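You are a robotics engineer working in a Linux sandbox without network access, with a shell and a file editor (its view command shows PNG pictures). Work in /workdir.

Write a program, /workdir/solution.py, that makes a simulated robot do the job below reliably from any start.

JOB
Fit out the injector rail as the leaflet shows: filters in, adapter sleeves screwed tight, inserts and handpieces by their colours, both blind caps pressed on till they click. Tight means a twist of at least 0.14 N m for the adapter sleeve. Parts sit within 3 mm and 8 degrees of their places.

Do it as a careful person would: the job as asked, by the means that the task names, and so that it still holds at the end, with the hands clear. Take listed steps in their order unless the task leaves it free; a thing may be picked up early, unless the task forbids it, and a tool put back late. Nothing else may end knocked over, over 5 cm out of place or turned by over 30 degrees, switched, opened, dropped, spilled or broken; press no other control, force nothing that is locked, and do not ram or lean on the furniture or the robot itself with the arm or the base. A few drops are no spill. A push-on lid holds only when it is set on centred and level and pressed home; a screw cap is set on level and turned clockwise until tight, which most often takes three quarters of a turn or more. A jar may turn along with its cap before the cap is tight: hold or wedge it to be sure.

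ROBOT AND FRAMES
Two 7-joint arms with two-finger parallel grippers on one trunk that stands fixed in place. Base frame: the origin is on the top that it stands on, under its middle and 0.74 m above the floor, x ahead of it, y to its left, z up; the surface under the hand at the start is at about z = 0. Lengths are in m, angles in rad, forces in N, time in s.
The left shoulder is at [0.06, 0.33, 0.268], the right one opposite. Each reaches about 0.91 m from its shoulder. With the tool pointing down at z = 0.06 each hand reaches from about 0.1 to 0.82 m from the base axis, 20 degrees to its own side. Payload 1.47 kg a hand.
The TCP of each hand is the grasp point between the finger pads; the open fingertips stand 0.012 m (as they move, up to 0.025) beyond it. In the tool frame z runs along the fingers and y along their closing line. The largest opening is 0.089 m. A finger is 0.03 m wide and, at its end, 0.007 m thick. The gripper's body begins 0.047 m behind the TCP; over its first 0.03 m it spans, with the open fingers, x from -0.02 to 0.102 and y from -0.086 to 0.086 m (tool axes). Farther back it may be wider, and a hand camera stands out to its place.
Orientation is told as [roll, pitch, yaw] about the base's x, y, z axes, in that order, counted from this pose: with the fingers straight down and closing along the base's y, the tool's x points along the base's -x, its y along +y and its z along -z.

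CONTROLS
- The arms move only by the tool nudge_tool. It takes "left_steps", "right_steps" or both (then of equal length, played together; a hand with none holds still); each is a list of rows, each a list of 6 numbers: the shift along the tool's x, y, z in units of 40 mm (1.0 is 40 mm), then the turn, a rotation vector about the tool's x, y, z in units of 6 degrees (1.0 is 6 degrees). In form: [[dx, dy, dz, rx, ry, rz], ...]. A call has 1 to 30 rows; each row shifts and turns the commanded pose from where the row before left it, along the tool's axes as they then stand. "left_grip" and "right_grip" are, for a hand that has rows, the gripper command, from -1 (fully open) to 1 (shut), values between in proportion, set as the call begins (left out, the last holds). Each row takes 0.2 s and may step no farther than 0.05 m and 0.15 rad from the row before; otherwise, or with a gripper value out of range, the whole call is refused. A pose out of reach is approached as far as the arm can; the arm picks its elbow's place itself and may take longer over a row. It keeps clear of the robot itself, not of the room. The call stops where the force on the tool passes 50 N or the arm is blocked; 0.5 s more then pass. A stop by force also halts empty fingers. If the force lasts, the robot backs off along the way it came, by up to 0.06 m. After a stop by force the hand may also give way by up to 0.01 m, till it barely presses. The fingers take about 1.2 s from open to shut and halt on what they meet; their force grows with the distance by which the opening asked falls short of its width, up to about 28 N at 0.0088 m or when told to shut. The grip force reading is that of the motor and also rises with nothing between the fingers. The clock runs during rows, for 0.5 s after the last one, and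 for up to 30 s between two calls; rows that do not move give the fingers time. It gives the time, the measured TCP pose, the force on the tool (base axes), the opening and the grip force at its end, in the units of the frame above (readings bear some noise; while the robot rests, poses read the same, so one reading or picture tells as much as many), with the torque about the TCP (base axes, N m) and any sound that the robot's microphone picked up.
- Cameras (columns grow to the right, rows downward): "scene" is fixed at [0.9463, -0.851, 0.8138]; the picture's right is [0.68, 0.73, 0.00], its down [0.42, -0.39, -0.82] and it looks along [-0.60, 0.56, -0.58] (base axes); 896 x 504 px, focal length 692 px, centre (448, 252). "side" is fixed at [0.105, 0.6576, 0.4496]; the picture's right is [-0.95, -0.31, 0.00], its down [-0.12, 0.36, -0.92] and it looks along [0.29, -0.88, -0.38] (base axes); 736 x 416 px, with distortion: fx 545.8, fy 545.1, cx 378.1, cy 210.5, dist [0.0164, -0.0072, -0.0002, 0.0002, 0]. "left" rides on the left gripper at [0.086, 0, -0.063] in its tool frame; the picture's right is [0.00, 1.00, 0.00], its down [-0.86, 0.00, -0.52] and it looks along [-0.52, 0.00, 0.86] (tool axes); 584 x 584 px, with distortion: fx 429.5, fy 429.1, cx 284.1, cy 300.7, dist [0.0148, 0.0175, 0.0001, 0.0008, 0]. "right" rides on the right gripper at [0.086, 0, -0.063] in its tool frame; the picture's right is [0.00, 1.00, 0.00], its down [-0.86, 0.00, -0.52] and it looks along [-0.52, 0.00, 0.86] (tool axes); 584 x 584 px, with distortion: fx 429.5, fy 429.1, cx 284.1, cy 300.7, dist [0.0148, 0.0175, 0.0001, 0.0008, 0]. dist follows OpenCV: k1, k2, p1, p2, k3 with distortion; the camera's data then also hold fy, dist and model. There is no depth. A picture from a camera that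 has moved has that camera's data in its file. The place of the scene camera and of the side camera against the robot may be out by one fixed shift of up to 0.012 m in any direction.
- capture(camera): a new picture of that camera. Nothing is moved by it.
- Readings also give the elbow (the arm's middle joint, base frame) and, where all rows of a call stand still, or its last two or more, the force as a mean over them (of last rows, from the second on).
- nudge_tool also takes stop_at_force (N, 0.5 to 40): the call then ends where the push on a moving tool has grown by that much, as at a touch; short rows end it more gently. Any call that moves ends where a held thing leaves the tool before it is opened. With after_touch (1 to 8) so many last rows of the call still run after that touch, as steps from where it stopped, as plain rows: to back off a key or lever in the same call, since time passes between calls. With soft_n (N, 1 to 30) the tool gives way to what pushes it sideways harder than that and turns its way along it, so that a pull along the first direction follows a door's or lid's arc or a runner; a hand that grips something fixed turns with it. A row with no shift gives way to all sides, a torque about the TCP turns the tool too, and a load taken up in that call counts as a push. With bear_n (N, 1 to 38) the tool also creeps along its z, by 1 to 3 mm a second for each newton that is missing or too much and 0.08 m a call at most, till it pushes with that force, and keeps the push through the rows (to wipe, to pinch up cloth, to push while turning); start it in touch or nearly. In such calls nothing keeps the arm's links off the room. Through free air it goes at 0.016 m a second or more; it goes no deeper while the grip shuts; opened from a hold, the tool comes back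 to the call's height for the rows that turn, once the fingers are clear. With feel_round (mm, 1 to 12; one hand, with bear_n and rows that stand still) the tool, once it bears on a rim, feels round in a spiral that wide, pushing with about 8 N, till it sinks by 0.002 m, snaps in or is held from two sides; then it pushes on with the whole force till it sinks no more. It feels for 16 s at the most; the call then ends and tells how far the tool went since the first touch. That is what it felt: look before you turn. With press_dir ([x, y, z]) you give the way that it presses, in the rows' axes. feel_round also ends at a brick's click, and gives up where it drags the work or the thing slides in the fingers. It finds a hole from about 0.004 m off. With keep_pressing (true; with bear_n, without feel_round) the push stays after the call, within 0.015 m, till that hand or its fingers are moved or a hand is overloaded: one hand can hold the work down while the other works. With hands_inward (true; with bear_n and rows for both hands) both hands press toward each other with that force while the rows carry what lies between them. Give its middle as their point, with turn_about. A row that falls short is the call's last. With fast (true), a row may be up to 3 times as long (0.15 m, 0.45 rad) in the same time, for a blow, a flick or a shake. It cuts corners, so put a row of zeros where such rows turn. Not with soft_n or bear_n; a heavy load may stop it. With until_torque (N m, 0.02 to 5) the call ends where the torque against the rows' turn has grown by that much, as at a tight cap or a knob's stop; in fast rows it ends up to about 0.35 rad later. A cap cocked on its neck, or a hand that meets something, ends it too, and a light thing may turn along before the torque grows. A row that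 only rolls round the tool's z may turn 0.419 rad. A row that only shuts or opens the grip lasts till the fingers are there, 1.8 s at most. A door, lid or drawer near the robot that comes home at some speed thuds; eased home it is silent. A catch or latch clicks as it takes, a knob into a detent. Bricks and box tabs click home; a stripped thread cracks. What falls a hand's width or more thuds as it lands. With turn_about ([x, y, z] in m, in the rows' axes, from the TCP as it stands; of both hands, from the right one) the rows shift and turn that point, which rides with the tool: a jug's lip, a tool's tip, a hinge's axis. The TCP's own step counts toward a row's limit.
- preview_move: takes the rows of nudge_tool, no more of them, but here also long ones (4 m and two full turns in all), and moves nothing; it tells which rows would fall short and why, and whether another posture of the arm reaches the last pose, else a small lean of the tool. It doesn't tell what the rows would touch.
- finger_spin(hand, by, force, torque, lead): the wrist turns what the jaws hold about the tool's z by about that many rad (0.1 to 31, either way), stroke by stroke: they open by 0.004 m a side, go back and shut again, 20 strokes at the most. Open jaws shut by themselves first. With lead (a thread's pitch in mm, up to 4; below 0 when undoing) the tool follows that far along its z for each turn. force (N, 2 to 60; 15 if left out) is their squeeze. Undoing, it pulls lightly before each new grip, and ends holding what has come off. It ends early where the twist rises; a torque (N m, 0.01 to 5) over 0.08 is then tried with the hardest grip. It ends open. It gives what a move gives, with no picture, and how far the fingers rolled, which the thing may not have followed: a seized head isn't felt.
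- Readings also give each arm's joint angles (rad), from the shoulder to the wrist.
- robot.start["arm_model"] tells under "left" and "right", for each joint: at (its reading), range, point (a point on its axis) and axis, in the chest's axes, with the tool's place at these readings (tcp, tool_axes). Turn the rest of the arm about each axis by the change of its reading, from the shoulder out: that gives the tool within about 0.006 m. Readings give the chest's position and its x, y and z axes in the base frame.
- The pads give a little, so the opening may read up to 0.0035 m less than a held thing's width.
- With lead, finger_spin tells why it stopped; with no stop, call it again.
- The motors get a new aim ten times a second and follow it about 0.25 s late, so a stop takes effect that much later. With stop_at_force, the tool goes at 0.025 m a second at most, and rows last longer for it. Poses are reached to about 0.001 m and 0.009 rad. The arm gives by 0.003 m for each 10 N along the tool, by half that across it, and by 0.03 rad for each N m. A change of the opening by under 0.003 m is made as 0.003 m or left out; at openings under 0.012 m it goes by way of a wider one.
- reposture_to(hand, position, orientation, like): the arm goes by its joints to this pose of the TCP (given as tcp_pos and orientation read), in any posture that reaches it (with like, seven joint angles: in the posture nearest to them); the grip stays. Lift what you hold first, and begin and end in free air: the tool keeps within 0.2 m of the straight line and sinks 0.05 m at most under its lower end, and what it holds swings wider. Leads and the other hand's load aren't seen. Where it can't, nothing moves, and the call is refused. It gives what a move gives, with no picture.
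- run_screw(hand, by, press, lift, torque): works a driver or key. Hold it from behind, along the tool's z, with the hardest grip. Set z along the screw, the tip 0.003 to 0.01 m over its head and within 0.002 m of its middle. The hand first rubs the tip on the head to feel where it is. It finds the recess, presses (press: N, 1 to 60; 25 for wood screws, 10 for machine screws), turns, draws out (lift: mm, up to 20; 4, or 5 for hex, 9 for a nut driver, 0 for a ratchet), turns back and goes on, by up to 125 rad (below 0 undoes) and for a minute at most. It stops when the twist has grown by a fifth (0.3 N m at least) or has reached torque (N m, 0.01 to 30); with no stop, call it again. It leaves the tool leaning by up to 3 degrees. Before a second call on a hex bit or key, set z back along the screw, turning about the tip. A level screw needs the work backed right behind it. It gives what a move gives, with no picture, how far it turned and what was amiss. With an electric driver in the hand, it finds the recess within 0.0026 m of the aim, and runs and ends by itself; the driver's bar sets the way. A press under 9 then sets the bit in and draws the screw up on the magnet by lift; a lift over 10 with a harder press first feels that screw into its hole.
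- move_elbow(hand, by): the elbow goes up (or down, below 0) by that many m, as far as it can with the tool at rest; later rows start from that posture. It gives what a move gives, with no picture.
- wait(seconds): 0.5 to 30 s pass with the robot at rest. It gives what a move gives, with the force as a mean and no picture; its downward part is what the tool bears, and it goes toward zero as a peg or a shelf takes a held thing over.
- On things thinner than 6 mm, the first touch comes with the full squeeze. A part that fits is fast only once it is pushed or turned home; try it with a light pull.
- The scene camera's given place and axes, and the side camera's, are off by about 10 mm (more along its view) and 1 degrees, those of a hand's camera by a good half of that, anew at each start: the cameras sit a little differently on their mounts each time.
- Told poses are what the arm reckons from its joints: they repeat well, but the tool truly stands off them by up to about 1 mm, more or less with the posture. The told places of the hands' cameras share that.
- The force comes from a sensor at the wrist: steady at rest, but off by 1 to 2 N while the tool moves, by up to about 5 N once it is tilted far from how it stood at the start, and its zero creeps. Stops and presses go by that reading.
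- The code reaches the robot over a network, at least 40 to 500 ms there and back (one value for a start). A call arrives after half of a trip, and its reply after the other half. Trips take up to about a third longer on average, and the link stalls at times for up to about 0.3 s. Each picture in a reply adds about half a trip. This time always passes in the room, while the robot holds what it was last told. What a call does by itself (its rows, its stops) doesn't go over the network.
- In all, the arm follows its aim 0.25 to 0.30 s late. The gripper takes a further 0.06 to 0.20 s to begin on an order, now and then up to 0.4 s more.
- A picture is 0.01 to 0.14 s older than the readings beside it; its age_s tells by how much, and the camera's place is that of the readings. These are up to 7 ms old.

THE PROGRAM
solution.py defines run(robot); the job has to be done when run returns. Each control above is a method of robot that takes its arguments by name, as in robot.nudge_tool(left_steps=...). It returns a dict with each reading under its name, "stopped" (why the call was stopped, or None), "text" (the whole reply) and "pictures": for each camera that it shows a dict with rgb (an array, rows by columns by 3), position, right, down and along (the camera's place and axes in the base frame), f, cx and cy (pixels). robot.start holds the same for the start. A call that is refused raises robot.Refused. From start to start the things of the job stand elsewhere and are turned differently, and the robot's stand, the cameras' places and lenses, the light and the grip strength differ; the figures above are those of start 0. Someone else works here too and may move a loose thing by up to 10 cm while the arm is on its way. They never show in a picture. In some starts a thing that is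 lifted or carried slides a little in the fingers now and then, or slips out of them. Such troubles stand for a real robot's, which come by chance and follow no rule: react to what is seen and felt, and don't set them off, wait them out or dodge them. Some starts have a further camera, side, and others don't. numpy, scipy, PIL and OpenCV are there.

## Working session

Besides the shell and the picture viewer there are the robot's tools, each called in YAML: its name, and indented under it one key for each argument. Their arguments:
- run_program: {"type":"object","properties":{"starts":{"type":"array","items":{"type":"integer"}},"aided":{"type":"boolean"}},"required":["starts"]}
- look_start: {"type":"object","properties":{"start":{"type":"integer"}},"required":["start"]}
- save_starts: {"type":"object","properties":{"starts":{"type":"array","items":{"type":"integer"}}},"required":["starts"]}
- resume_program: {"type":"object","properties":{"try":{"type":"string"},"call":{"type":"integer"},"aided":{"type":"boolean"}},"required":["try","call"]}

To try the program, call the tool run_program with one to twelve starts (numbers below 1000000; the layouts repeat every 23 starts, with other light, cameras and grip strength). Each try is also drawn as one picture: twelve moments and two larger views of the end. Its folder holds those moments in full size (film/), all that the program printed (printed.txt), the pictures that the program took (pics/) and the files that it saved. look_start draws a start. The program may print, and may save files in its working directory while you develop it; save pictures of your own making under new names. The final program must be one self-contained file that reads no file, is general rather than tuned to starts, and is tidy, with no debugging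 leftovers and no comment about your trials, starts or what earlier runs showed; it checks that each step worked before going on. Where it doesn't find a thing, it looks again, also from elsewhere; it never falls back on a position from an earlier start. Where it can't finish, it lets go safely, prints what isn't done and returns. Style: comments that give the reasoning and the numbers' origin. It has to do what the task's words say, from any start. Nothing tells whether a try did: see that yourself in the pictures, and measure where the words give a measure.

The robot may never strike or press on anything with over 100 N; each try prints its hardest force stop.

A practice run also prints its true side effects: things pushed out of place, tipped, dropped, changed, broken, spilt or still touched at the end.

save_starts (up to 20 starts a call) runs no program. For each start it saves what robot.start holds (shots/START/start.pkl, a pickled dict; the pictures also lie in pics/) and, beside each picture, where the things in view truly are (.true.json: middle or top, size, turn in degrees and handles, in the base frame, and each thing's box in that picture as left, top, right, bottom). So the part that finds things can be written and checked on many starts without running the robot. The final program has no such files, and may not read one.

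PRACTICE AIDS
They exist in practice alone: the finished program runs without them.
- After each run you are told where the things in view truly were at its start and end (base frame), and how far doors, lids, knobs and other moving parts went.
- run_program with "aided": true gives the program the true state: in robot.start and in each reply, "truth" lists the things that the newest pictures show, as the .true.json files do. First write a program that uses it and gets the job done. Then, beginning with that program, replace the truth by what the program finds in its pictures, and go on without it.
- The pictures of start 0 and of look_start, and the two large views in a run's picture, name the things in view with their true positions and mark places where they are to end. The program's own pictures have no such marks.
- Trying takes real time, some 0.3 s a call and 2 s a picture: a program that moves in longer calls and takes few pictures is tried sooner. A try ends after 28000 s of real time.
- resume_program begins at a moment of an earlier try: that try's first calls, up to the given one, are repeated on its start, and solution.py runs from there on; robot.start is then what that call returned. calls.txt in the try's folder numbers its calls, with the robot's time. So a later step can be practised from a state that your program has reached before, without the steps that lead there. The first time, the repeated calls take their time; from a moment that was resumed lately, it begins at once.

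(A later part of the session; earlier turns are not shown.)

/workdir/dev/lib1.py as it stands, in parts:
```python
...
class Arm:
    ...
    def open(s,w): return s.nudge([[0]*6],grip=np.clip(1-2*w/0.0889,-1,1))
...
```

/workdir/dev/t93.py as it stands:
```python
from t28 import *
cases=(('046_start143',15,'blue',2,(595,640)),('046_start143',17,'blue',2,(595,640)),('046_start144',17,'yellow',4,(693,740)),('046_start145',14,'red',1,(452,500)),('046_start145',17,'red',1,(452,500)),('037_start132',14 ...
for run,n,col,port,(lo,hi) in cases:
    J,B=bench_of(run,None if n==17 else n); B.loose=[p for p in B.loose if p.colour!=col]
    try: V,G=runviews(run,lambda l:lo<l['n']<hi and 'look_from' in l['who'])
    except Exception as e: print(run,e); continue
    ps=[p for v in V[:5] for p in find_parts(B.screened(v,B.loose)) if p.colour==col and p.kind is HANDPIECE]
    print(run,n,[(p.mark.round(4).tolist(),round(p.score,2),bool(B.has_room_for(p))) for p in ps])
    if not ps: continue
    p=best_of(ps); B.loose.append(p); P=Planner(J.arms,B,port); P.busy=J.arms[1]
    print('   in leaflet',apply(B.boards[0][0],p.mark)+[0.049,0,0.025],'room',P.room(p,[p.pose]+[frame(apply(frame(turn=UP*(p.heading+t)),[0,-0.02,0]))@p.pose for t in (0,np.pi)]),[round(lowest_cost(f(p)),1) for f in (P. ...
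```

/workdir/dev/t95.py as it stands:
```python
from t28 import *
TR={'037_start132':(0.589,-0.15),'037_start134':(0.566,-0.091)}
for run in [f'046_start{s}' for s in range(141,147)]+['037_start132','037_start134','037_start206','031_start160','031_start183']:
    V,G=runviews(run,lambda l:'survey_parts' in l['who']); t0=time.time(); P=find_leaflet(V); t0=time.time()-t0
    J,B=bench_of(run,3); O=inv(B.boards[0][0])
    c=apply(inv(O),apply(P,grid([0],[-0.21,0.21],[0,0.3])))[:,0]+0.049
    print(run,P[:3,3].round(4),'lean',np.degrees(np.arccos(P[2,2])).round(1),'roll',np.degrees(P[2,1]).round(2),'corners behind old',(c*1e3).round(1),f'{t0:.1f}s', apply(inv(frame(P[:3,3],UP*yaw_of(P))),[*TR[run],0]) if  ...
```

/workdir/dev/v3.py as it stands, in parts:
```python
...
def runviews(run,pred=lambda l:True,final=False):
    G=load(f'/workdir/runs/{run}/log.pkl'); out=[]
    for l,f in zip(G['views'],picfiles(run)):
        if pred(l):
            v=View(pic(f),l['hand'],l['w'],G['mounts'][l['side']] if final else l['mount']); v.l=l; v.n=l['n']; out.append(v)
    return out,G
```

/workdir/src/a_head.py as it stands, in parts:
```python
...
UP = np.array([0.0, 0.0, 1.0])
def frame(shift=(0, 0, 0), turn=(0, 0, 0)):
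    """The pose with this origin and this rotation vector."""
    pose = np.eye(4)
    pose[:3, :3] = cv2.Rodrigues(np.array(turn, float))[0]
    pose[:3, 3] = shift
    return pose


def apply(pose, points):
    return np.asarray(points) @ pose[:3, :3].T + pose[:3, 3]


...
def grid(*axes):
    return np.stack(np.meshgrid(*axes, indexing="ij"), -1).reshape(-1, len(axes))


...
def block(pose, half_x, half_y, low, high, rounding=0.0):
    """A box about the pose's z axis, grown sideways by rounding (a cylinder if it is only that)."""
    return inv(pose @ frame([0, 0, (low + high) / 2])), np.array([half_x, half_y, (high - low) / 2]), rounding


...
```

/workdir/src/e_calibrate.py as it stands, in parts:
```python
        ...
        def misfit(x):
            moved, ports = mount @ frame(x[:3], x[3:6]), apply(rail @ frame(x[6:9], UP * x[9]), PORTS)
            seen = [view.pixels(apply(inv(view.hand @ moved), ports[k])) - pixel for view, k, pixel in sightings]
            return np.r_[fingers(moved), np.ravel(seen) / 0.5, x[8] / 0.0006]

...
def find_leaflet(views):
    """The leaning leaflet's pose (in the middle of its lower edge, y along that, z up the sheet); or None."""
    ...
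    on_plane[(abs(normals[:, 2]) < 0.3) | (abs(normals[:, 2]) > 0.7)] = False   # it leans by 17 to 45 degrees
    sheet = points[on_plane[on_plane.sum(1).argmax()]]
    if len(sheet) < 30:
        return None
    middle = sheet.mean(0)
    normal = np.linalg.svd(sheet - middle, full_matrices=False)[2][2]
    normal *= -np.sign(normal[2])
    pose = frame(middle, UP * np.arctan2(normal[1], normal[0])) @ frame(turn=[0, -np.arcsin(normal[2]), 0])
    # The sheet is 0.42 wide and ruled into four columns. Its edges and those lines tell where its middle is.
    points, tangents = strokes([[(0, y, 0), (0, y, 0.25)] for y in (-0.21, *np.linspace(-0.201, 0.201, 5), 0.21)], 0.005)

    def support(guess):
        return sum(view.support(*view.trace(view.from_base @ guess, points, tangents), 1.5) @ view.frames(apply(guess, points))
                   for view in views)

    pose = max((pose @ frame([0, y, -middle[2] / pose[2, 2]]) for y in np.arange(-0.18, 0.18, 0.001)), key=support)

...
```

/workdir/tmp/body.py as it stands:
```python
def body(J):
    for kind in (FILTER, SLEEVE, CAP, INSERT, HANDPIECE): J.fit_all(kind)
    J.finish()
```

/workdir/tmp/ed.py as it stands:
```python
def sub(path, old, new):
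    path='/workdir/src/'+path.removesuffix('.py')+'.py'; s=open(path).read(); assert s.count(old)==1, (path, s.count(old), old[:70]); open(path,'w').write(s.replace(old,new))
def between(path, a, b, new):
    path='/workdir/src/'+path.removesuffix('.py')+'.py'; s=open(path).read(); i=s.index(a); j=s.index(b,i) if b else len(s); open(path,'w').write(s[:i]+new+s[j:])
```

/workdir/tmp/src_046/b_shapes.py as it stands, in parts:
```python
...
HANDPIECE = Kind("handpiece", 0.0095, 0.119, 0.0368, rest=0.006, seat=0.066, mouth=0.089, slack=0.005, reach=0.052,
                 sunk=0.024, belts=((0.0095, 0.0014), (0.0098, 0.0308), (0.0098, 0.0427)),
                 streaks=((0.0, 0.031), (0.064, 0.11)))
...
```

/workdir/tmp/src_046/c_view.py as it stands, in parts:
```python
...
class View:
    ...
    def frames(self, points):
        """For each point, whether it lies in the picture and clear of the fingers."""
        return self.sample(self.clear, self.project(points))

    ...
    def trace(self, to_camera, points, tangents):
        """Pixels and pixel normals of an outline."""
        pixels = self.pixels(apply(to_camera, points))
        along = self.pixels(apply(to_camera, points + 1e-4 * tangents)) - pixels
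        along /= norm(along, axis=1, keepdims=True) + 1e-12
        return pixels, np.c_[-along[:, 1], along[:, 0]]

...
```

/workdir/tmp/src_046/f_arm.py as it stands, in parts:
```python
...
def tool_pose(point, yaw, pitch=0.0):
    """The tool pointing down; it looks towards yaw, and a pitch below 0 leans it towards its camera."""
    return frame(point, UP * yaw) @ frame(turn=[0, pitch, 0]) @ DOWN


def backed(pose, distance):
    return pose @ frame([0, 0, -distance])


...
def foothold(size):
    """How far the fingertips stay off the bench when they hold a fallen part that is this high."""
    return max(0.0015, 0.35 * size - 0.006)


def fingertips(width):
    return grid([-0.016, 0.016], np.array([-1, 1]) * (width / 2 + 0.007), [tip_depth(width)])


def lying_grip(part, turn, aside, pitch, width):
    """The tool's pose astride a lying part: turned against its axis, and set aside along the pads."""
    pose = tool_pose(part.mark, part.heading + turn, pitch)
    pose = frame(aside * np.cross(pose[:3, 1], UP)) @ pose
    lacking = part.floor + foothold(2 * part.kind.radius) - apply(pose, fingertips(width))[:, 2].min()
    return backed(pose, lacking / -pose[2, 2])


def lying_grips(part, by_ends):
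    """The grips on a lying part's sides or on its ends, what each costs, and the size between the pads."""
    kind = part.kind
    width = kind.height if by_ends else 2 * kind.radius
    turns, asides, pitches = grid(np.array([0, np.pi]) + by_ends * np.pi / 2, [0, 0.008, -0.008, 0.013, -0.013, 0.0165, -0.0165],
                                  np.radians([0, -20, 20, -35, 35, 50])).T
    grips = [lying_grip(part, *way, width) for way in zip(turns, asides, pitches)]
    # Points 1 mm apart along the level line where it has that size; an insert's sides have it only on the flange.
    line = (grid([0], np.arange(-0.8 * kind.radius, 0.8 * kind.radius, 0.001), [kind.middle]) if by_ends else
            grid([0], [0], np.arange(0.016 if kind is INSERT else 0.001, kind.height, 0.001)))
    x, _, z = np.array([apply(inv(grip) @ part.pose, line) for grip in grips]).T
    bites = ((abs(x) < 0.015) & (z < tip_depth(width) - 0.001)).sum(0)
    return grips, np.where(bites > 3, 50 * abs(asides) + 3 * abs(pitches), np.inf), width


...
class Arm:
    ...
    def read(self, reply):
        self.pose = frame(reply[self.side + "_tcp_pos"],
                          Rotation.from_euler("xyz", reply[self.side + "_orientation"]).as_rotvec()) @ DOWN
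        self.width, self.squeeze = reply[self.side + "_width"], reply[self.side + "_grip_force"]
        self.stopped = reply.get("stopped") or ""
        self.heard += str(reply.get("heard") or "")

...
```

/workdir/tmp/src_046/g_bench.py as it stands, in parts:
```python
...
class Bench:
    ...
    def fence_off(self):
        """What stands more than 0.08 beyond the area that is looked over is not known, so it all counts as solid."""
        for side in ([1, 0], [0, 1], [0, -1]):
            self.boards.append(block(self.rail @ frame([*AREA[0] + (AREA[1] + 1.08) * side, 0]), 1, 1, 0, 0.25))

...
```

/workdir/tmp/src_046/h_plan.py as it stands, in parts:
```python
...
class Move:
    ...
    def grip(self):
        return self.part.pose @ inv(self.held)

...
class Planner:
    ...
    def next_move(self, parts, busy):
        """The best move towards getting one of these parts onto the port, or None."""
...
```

View /workdir/tmp/m0.png

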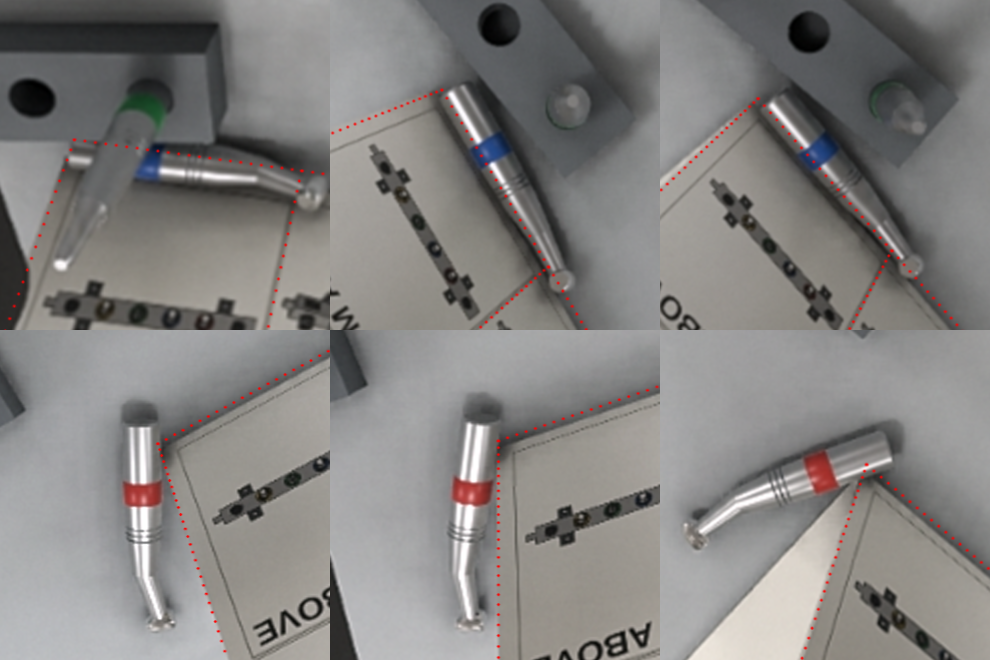

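```bash
cd /workdir/tmp && python3 - <<'E'
from ed import *
between('e_calibrate','    def support(guess):',None,'''    def misfit(x, blur):
        guess = pose @ frame([*x[:2], 0], x[2:])
        return -sum(view.support(*view.trace(view.from_base @ guess, points, tangents), blur) @ view.frames(apply(guess, points))
                    for view in views)

    x = min(grid([0], np.arange(-0.18, 0.18, 0.001), [0], [0], [0]), key=lambda x: misfit(x, 3))
    # They also correct the plane, which the print leaves uncertain by about 0.003 and 0.02 rad.
    for blur in (3, 1.5):
        x = fmin(misfit, x, (blur,), ftol=0.1, initial_simplex=x + np.eye(6, 5) * [0.003, 0.003, 0.02, 0.02, 0.02], disp=False)
    return pose @ frame([*x[:2], 0], x[2:])
''')
sub('e_calibrate','''    # The sheet is 0.42 wide''','''    pose = pose @ frame(-UP * middle[2] / pose[2, 2])
    # The sheet is 0.42 wide''')
between('f_arm','def lying_grip(part','    # Points 1 mm apart','''def lying_grip(part, turn, aside, pitch, lift, width):
    """The tool's pose astride a lying part: turned against its axis, and set aside along the pads."""
    pose = tool_pose(part.mark, part.heading + turn, pitch)
    pose = frame(aside * np.cross(pose[:3, 1], UP)) @ pose
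    lacking = part.floor + lift + foothold(2 * part.kind.radius) - apply(pose, fingertips(width))[:, 2].min()
    return backed(pose, lacking / -pose[2, 2])


def lying_grips(part, by_ends):
    """The grips on a lying part's sides or on its ends, what each costs, and the size between the pads."""
    kind = part.kind
    width = kind.height if by_ends else 2 * kind.radius
    steps = np.array([0.01, 0.02, 0.03] if kind is HANDPIECE else [0.008, 0.013, 0.0165])
    lifts = [0, 0.003, 0.006] if part.floor > 0.002 else [0]    # off the bench, its height is known only to 0.005
    ways = grid(np.array([0, np.pi]) + by_ends * np.pi / 2, [0, *steps, *-steps], np.radians([0, -20, 20, -35, 35, 50]), lifts)
    grips = [lying_grip(part, *way, width) for way in ways]
''')
sub('f_arm','np.where(bites > 3, 50 * abs(asides) + 3 * abs(pitches), np.inf)','np.where(bites > 3, abs(ways) @ [0, 50, 3, 600], np.inf)')
E
cd ../dev; awk 'length>130' ../src/*.py; python3 t95.py | cut -c1-120; python3 - <<'E'
s=open('t93.py').read()
s=s.replace("    try: V,G","""    slab=find_leaflet(runviews(run,lambda l:'survey_parts' in l['who'])[0])@frame([0.049,0,0]); B.boards=[block(slab, 0.05, 0.213, -0.01, 0.06), block(slab, 0.05, 0.228, 0.06, 0.31)]; B.fence_off()
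    try: V,G""")
s+="""    m=P.next_move([p],J.arms[1]); print('   ',m and (m.arm.side,m.hover,np.degrees(np.arcsin(m.grip[2,:2])).round(),apply(inv(m.held),[0,0,0.024]).round(3)))
"""
open('t93.py','w').write(s)
E
python3 t93.py
```

```text
046_start141 [ 0.4655 -0.2162  0.0002] lean 30.7 roll 0.02 corners behind old [-1.2  1.5  0.5  3.2] 0.8s 
046_start142 [ 0.4427 -0.0308 -0.0002] lean 30.2 roll 0.15 corners behind old [ 1.3  0.7 -0.6 -1.2] 0.9s 
046_start143 [ 0.4635 -0.1803 -0.0026] lean 30.9 roll 0.44 corners behind old [10.6  4.6 -1.  -7. ] 0.8s 
046_start144 [ 0.4516 -0.0431 -0.0001] lean 29.6 roll 0.43 corners behind old [ 2.7 -1.5 -2.4 -6.7] 0.8s 
046_start145 [ 0.46   -0.052  -0.0002] lean 30.1 roll -0.01 corners behind old [ 1.7  1.4 -1.  -1.2] 0.8s 
046_start146 [ 0.4761 -0.1669 -0.0001] lean 30.8 roll 0.15 corners behind old [ 0.5  0.4 -0.3 -0.5] 0.9s 
037_start132 [ 0.4879 -0.1507 -0.0001] lean 30.6 roll -0.06 corners behind old [ 0.4 -0.1  0.1 -0.4] 0.8s [ 0.1011 -0.00
037_start134 [ 0.4691 -0.0785 -0.0005] lean 29.5 roll 0.08 corners behind old [ 1.6  0.3  0.3 -1. ] 0.8s [ 0.0977 -0.   
037_start206 [ 0.3988 -0.0025  0.0001] lean 30.3 roll 0.24 corners behind old [-0.2  0.1 -0.   0.3] 0.7s 
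031_start160 [ 0.3965 -0.0023 -0.0001] lean 30.9 roll 0.55 corners behind old [ 0.9  5.2 -0.6  3.7] 0.6s 
031_start183 [ 0.3975 -0.0026 -0.0013] lean 29.2 roll 0.25 corners behind old [ 2.4 -6.3  2.7 -6.1] 0.6s 
046_start143 15 [([0.4301, -0.3474, 0.0095], 0.75, True), ([0.4297, -0.3477, 0.0095], 0.68, True), ([0.4318, -0.3459, 0.0095], 0.53, True)]
   in leaflet [-0.0117 -0.1701  0.0086] room [0.0003 0.     0.    ] [inf, inf, inf]
    None
046_start143 17 [([0.4301, -0.3474, 0.0095], 0.75, True), ([0.4297, -0.3477, 0.0095], 0.68, True), ([0.4318, -0.3459, 0.0095], 0.53, True)]
   in leaflet [-0.0117 -0.1701  0.0086] room [0.0003 0.     0.    ] [inf, inf, inf]
    None
046_start144 17 [([0.3943, -0.3483, 0.0095], 0.52, False), ([0.3773, -0.3417, 0.0095], 0.51, False), ([0.3784, -0.346, 0.036], 0.75, True), ([0.3773, -0.3465, 0.0383], 0.72, True)]
   in leaflet [-0.0945 -0.299  -0.0095] room [0. 0. 0.] [inf, np.float64(6.6), inf]
    ('right', 0.055, array([ 0., -0.]), array([0.004, 0.   , 0.037]))
046_start145 14 [([0.4743, -0.2799, 0.0056], 0.67, True), ([0.4719, -0.2787, 0.0095], 0.8, True), ([0.4723, -0.2785, 0.0095], 0.81, True), ([0.4721, -0.2799, 0.0095], 0.84, True)]
   in leaflet [ 0.0087 -0.2278  0.0162] room [0.0008 0.0176 0.    ] [inf, np.float64(14.2), inf]
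    ('left', 0.055, array([50., -0.]), array([-0.005,  0.   ,  0.011]))
046_start145 17 [([0.4743, -0.2799, 0.0056], 0.67, True), ([0.4719, -0.2787, 0.0095], 0.8, True), ([0.4723, -0.2785, 0.0095], 0.81, True), ([0.4721, -0.2799, 0.0095], 0.84, True)]
   in leaflet [ 0.0087 -0.2278  0.0162] room [0.0008 0.0176 0.    ] [inf, inf, np.float64(13.2)]
    ('right', 0.0, array([  0., -20.]), array([-0.006, -0.008,  0.017]))
037_start132 14 [([0.4855, -0.3663, 0.0095], 0.51, True), ([0.4854, -0.3666, 0.0095], 0.61, True), ([0.4873, -0.3671, 0.0095], 0.73, True)]
   in leaflet [-0.0068 -0.2165  0.0069] room [0.     0.     0.0145] [inf, np.float64(5.8), np.float64(8.3)]
    ('right', 0.055, array([-20.,  -0.]), array([ 0.002, -0.   ,  0.007]))
```

```bash
cd /workdir && ls && cat build.sh && wc -l src/*.py && awk 'length>130' src/*.py; diff -r src tmp/src_046 | head -150; cat dev/resume.py; cat tmp/body5.py
```

```text
build.sh
dev
pics
runs
shots
solution.py
src
start0
tmp
tools_mont.py
#!/bin/bash
cd /workdir; cat src/[a-y]_*.py > solution.py; [ "$1" = final ] || cat dev/tail.py >> solution.py; python3 -c "import ast;ast.parse(open('solution.py').read())"; wc -l solution.py
   105 src/a_head.py
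   169 src/b_shapes.py
   160 src/c_view.py
   282 src/d_find.py
   155 src/e_calibrate.py
   275 src/f_arm.py
   143 src/g_bench.py
   266 src/h_plan.py
   486 src/i_job.py
  2041 total
diff -r src/a_head.py tmp/src_046/a_head.py
20c20
< from scipy.optimize import fmin, least_squares
---
> from scipy.optimize import least_squares
diff -r src/e_calibrate.py tmp/src_046/e_calibrate.py
142d141
<     pose = pose @ frame(-UP * middle[2] / pose[2, 2])
146,149c145,147
<     def misfit(x, blur):
<         guess = pose @ frame([*x[:2], 0], x[2:])
<         return -sum(view.support(*view.trace(view.from_base @ guess, points, tangents), blur) @ view.frames(apply(guess, points))
<                     for view in views)
---
>     def support(guess):
>         return sum(view.support(*view.trace(view.from_base @ guess, points, tangents), 1.5) @ view.frames(apply(guess, points))
>                    for view in views)
151,155c149
<     x = min(grid([0], np.arange(-0.18, 0.18, 0.001), [0], [0], [0]), key=lambda x: misfit(x, 3))
<     # They also correct the plane, which the print leaves uncertain by about 0.003 and 0.02 rad.
<     for blur in (3, 1.5):
<         x = fmin(misfit, x, (blur,), ftol=0.1, initial_simplex=x + np.eye(6, 5) * [0.003, 0.003, 0.02, 0.02, 0.02], disp=False)
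<     return pose @ frame([*x[:2], 0], x[2:])
---
>     return max((pose @ frame([0, y, -middle[2] / pose[2, 2]]) for y in np.arange(-0.18, 0.18, 0.001)), key=support)
diff -r src/f_arm.py tmp/src_046/f_arm.py
44c44
< def lying_grip(part, turn, aside, pitch, lift, width):
---
> def lying_grip(part, turn, aside, pitch, width):
48c48
<     lacking = part.floor + lift + foothold(2 * part.kind.radius) - apply(pose, fingertips(width))[:, 2].min()
---
>     lacking = part.floor + foothold(2 * part.kind.radius) - apply(pose, fingertips(width))[:, 2].min()
56,59c56,58
<     steps = np.array([0.01, 0.02, 0.03] if kind is HANDPIECE else [0.008, 0.013, 0.0165])
<     lifts = [0, 0.003, 0.006] if part.floor > 0.002 else [0]    # off the bench, its height is known only to 0.005
<     ways = grid(np.array([0, np.pi]) + by_ends * np.pi / 2, [0, *steps, *-steps], np.radians([0, -20, 20, -35, 35, 50]), lifts)
<     grips = [lying_grip(part, *way, width) for way in ways]
---
>     turns, asides, pitches = grid(np.array([0, np.pi]) + by_ends * np.pi / 2, [0, 0.008, -0.008, 0.013, -0.013, 0.0165, -0.0165],
>                                   np.radians([0, -20, 20, -35, 35, 50])).T
>     grips = [lying_grip(part, *way, width) for way in zip(turns, asides, pitches)]
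65c64
<     return grips, np.where(bites > 3, abs(ways) @ [0, 50, 3, 600], np.inf), width
---
>     return grips, np.where(bites > 3, 50 * abs(asides) + 3 * abs(pitches), np.inf), width
"""resume.py RUN NFITTED body.py : dev solution that restores a job's state from a run's log and runs body(job)."""
import sys,pickle,base64,subprocess,zlib,os
sys.path.insert(0,'/workdir/dev')
RUN,n,body=sys.argv[1],int(sys.argv[2]),open(sys.argv[3]).read()
G=pickle.load(open(f'/workdir/runs/{RUN}/log.pkl','rb')); s=int(RUN.split('start')[1])
st=pickle.load(open(f'/workdir/shots/{s%23}/start.pkl','rb'))
snap=G.get('snaps',{}).get(n); cache=f'/workdir/tmp/snap_{RUN}_{n}.pkl'
if snap is None and os.path.exists(cache): snap=pickle.load(open(cache,'rb'))
if snap is None:
    from t17 import *
    J,B=surveyed(RUN)
    for k,c,p in steps[:n]:
        part=B.waiting(k,c)[0]; B.loose.remove(part); B.fitted.append(B.seated(J.arms[0],k,c,p))
        if not k.sunk: B.clearings.append(part.pos)
    P = lambda ps: [(p.kind.name, p.colour, p.pose.copy(), p.score) for p in ps]
    snap=dict(loose=P(B.loose), fitted=P(B.fitted), holders=B.holders, boards=B.boards, clearings=list(B.clearings), ports={a.side: p.copy() for a, p in B.ports.items()})
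    pickle.dump(snap,open(cache,'wb'))
print('call',snap.get('call'))
state=dict(rail=G['rail'],mounts=G['mounts'],start={k:st[k] for k in ('arm_model','chest position')},snap=snap)
subprocess.run('/workdir/build.sh',stdout=subprocess.DEVNULL,cwd='/workdir')
open('/workdir/solution.py','a').write(f'''
import base64 as _b64, zlib as _zl
_S = _pickle.loads(_zl.decompress(_b64.b64decode({base64.b64encode(zlib.compress(pickle.dumps(state)))!r})))
{body}
def _run(robot):
    robot.start = {{**_S['start'], **robot.start}}
    if 'left_tcp_pos' not in robot.start: robot.start.update(robot.wait(seconds=0.5))
    J = Job(robot); B = J.bench; B.rail = _S['rail']; J.colours = ['red', 'blue', 'green', 'yellow']
    for a in J.arms: a.mount = _S['mounts'][a.side]
    J.arm = min(J.arms, key=lambda a: abs(a.pose[1, 3] + 0.0))
    middle = list(enumerate(J.colours, start=1))
    J.steps = [(FILTER, "", p) for p, _ in middle] + [(SLEEVE, "", p) for p, _ in middle] + [(CAP, "", 0), (CAP, "", 5)] + [(k, c, p) for k in (INSERT, HANDPIECE) for p, c in middle]
    _restore(J, _S['snap']); J.done = dict(zip(J.steps, B.fitted))
    body(J)
''')
def body(J):
    B = J.bench; J.arm = J.arms[1]
    B.loose = [p for p in B.loose if str(p) != 'red handpiece']; B.fallen.add(HANDPIECE)
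    J.fit(HANDPIECE, 'red', 1); print(len(J.done))
```

```bash
cd /workdir && sed -n 445,470p runs/046_start145/calls.txt | cut -c1-170; echo; sed -n 688,708p runs/046_start144/calls.txt | cut -c1-170; cat runs/046_start144/printed.txt | tail -30; python3 dev/resume.py 046_start145 14 tmp/body5.py
```

```text
445 1176.1 s nudge_tool
446 1176.3 s capture
447 1182.5 s nudge_tool
448 1184.0 s nudge_tool
449 1185.2 s nudge_tool
450 1188.1 s nudge_tool
451 1189.4 s nudge_tool
452 1190.7 s nudge_tool
453 1192.2 s nudge_tool
454 1193.8 s nudge_tool
455 1194.0 s capture
456 1195.6 s nudge_tool
457 1199.1 s reposture_to
458 1200.9 s nudge_tool
459 1201.1 s capture
460 1203.0 s reposture_to
461 1203.2 s capture
462 1205.7 s reposture_to
463 1205.8 s capture
464 1210.7 s reposture_to
465 1210.9 s capture
466 1219.6 s reposture_to
467 1219.9 s capture
468 1227.9 s reposture_to
469 1228.1 s capture
470 1236.9 s reposture_to

688 1867.6 s nudge_tool
689 1869.1 s nudge_tool
690 1870.3 s nudge_tool
691 1871.8 s nudge_tool
692 1873.2 s nudge_tool
693 1874.5 s nudge_tool
694 1875.8 s nudge_tool
695 1877.4 s nudge_tool
696 1877.6 s capture
697 1879.2 s nudge_tool
698 1881.1 s reposture_to
699 1884.1 s reposture_to
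700 1886.0 s reposture_to
701 1886.2 s capture
702 1889.4 s reposture_to
703 1892.4 s reposture_to
704 1894.1 s nudge_tool
705 1894.3 s capture
706 1900.6 s reposture_to
707 1900.8 s capture
708 1903.5 s reposture_to
cap: it is not where it was
DROP blue insert call 385
blue insert: it slipped out of the fingers
green insert: it slipped out of the fingers
DROP red handpiece call 537
red handpiece: it slipped out of the fingers
green handpiece: it slipped out of the fingers
DROP yellow handpiece call 693
yellow handpiece: it slipped out of the fingers
Not done: the yellow handpiece on port 5
call 438
```

resume_program:
  try: "046_start145"
  call: 459

```text
start 145: the program ran to its end; ended at 1291 s after 33 calls; force stops 0; side effects: none; picture: runs/047_start145/film.png
truly, at the start (base frame, m): ceramic filter middle [0.395, 0.201, 0.016], turned -90.0 degrees; red insert middle [0.307, -0.4, 0.013], turned -111.0 degrees; red-banded handpiece middle [0.382, -0.389, 0.063], turned -180.0 degrees; ceramic filter middle [0.395, 0.156, 0.016], turned -79.0 degrees; blue insert middle [0.183, -0.381, 0.013], turned -99.0 degrees; blue-banded handpiece middle [0.382, -0.493, 0.066], turned 180.0 degrees; ceramic filter middle [0.395, 0.113, 0.016], turned -90.0 degrees; green insert middle [0.317, -0.46, 0.013], turned -111.0 degrees; green-banded handpiece middle [0.385, -0.337, 0.066], turned -180.0 degrees; ceramic filter middle [0.395, 0.069, 0.016], turned -90.0 degrees; yellow insert middle [0.16, -0.466, 0.013], turned -109.0 degrees; yellow-banded handpiece middle [0.382, -0.441, 0.06], turned -180.0 degrees; adapter sleeve middle [0.153, 0.021, 0.022], turned -85.0 degrees; adapter sleeve middle [0.207, 0.143, 0.022], turned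 -116.0 degrees; adapter sleeve middle [0.251, 0.058, 0.022], turned -71.0 degrees; adapter sleeve middle [0.326, 0.075, 0.022], turned -82.0 degrees
truly, at the end (base frame, m): red insert middle [0.264, -0.05, 0.076], turned -151.0 degrees; red-banded handpiece middle [0.493, -0.286, 0.009], turned 61.0 degrees; blue insert middle [0.265, -0.11, 0.076], turned -121.0 degrees; blue-banded handpiece middle [0.382, -0.493, 0.066], turned 180.0 degrees; green insert middle [0.265, -0.17, 0.076], turned -169.0 degrees; green-banded handpiece middle [0.385, -0.337, 0.066], turned -180.0 degrees; yellow insert middle [0.265, -0.23, 0.076], turned -109.0 degrees; yellow-banded handpiece middle [0.382, -0.441, 0.06], turned -180.0 degrees; adapter sleeve middle [0.265, -0.11, 0.056], turned -85.0 degrees; adapter sleeve middle [0.265, -0.17, 0.056], turned -94.0 degrees; adapter sleeve middle [0.265, -0.23, 0.056], turned -71.0 degrees; adapter sleeve middle [0.265, -0.05, 0.056], turned -81.0 degrees; blind cap middle [0.265, 0.01, 0.044], turned -92.0 degrees; blind cap middle [0.265, -0.29, 0.045], turned -81.0 degrees; molar tooth middle [0.287, 0.496, 0.031], turned -90.0 degrees; incisor tooth middle [0.287, 0.552, 0.034], turned -90.0 degrees
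14
```

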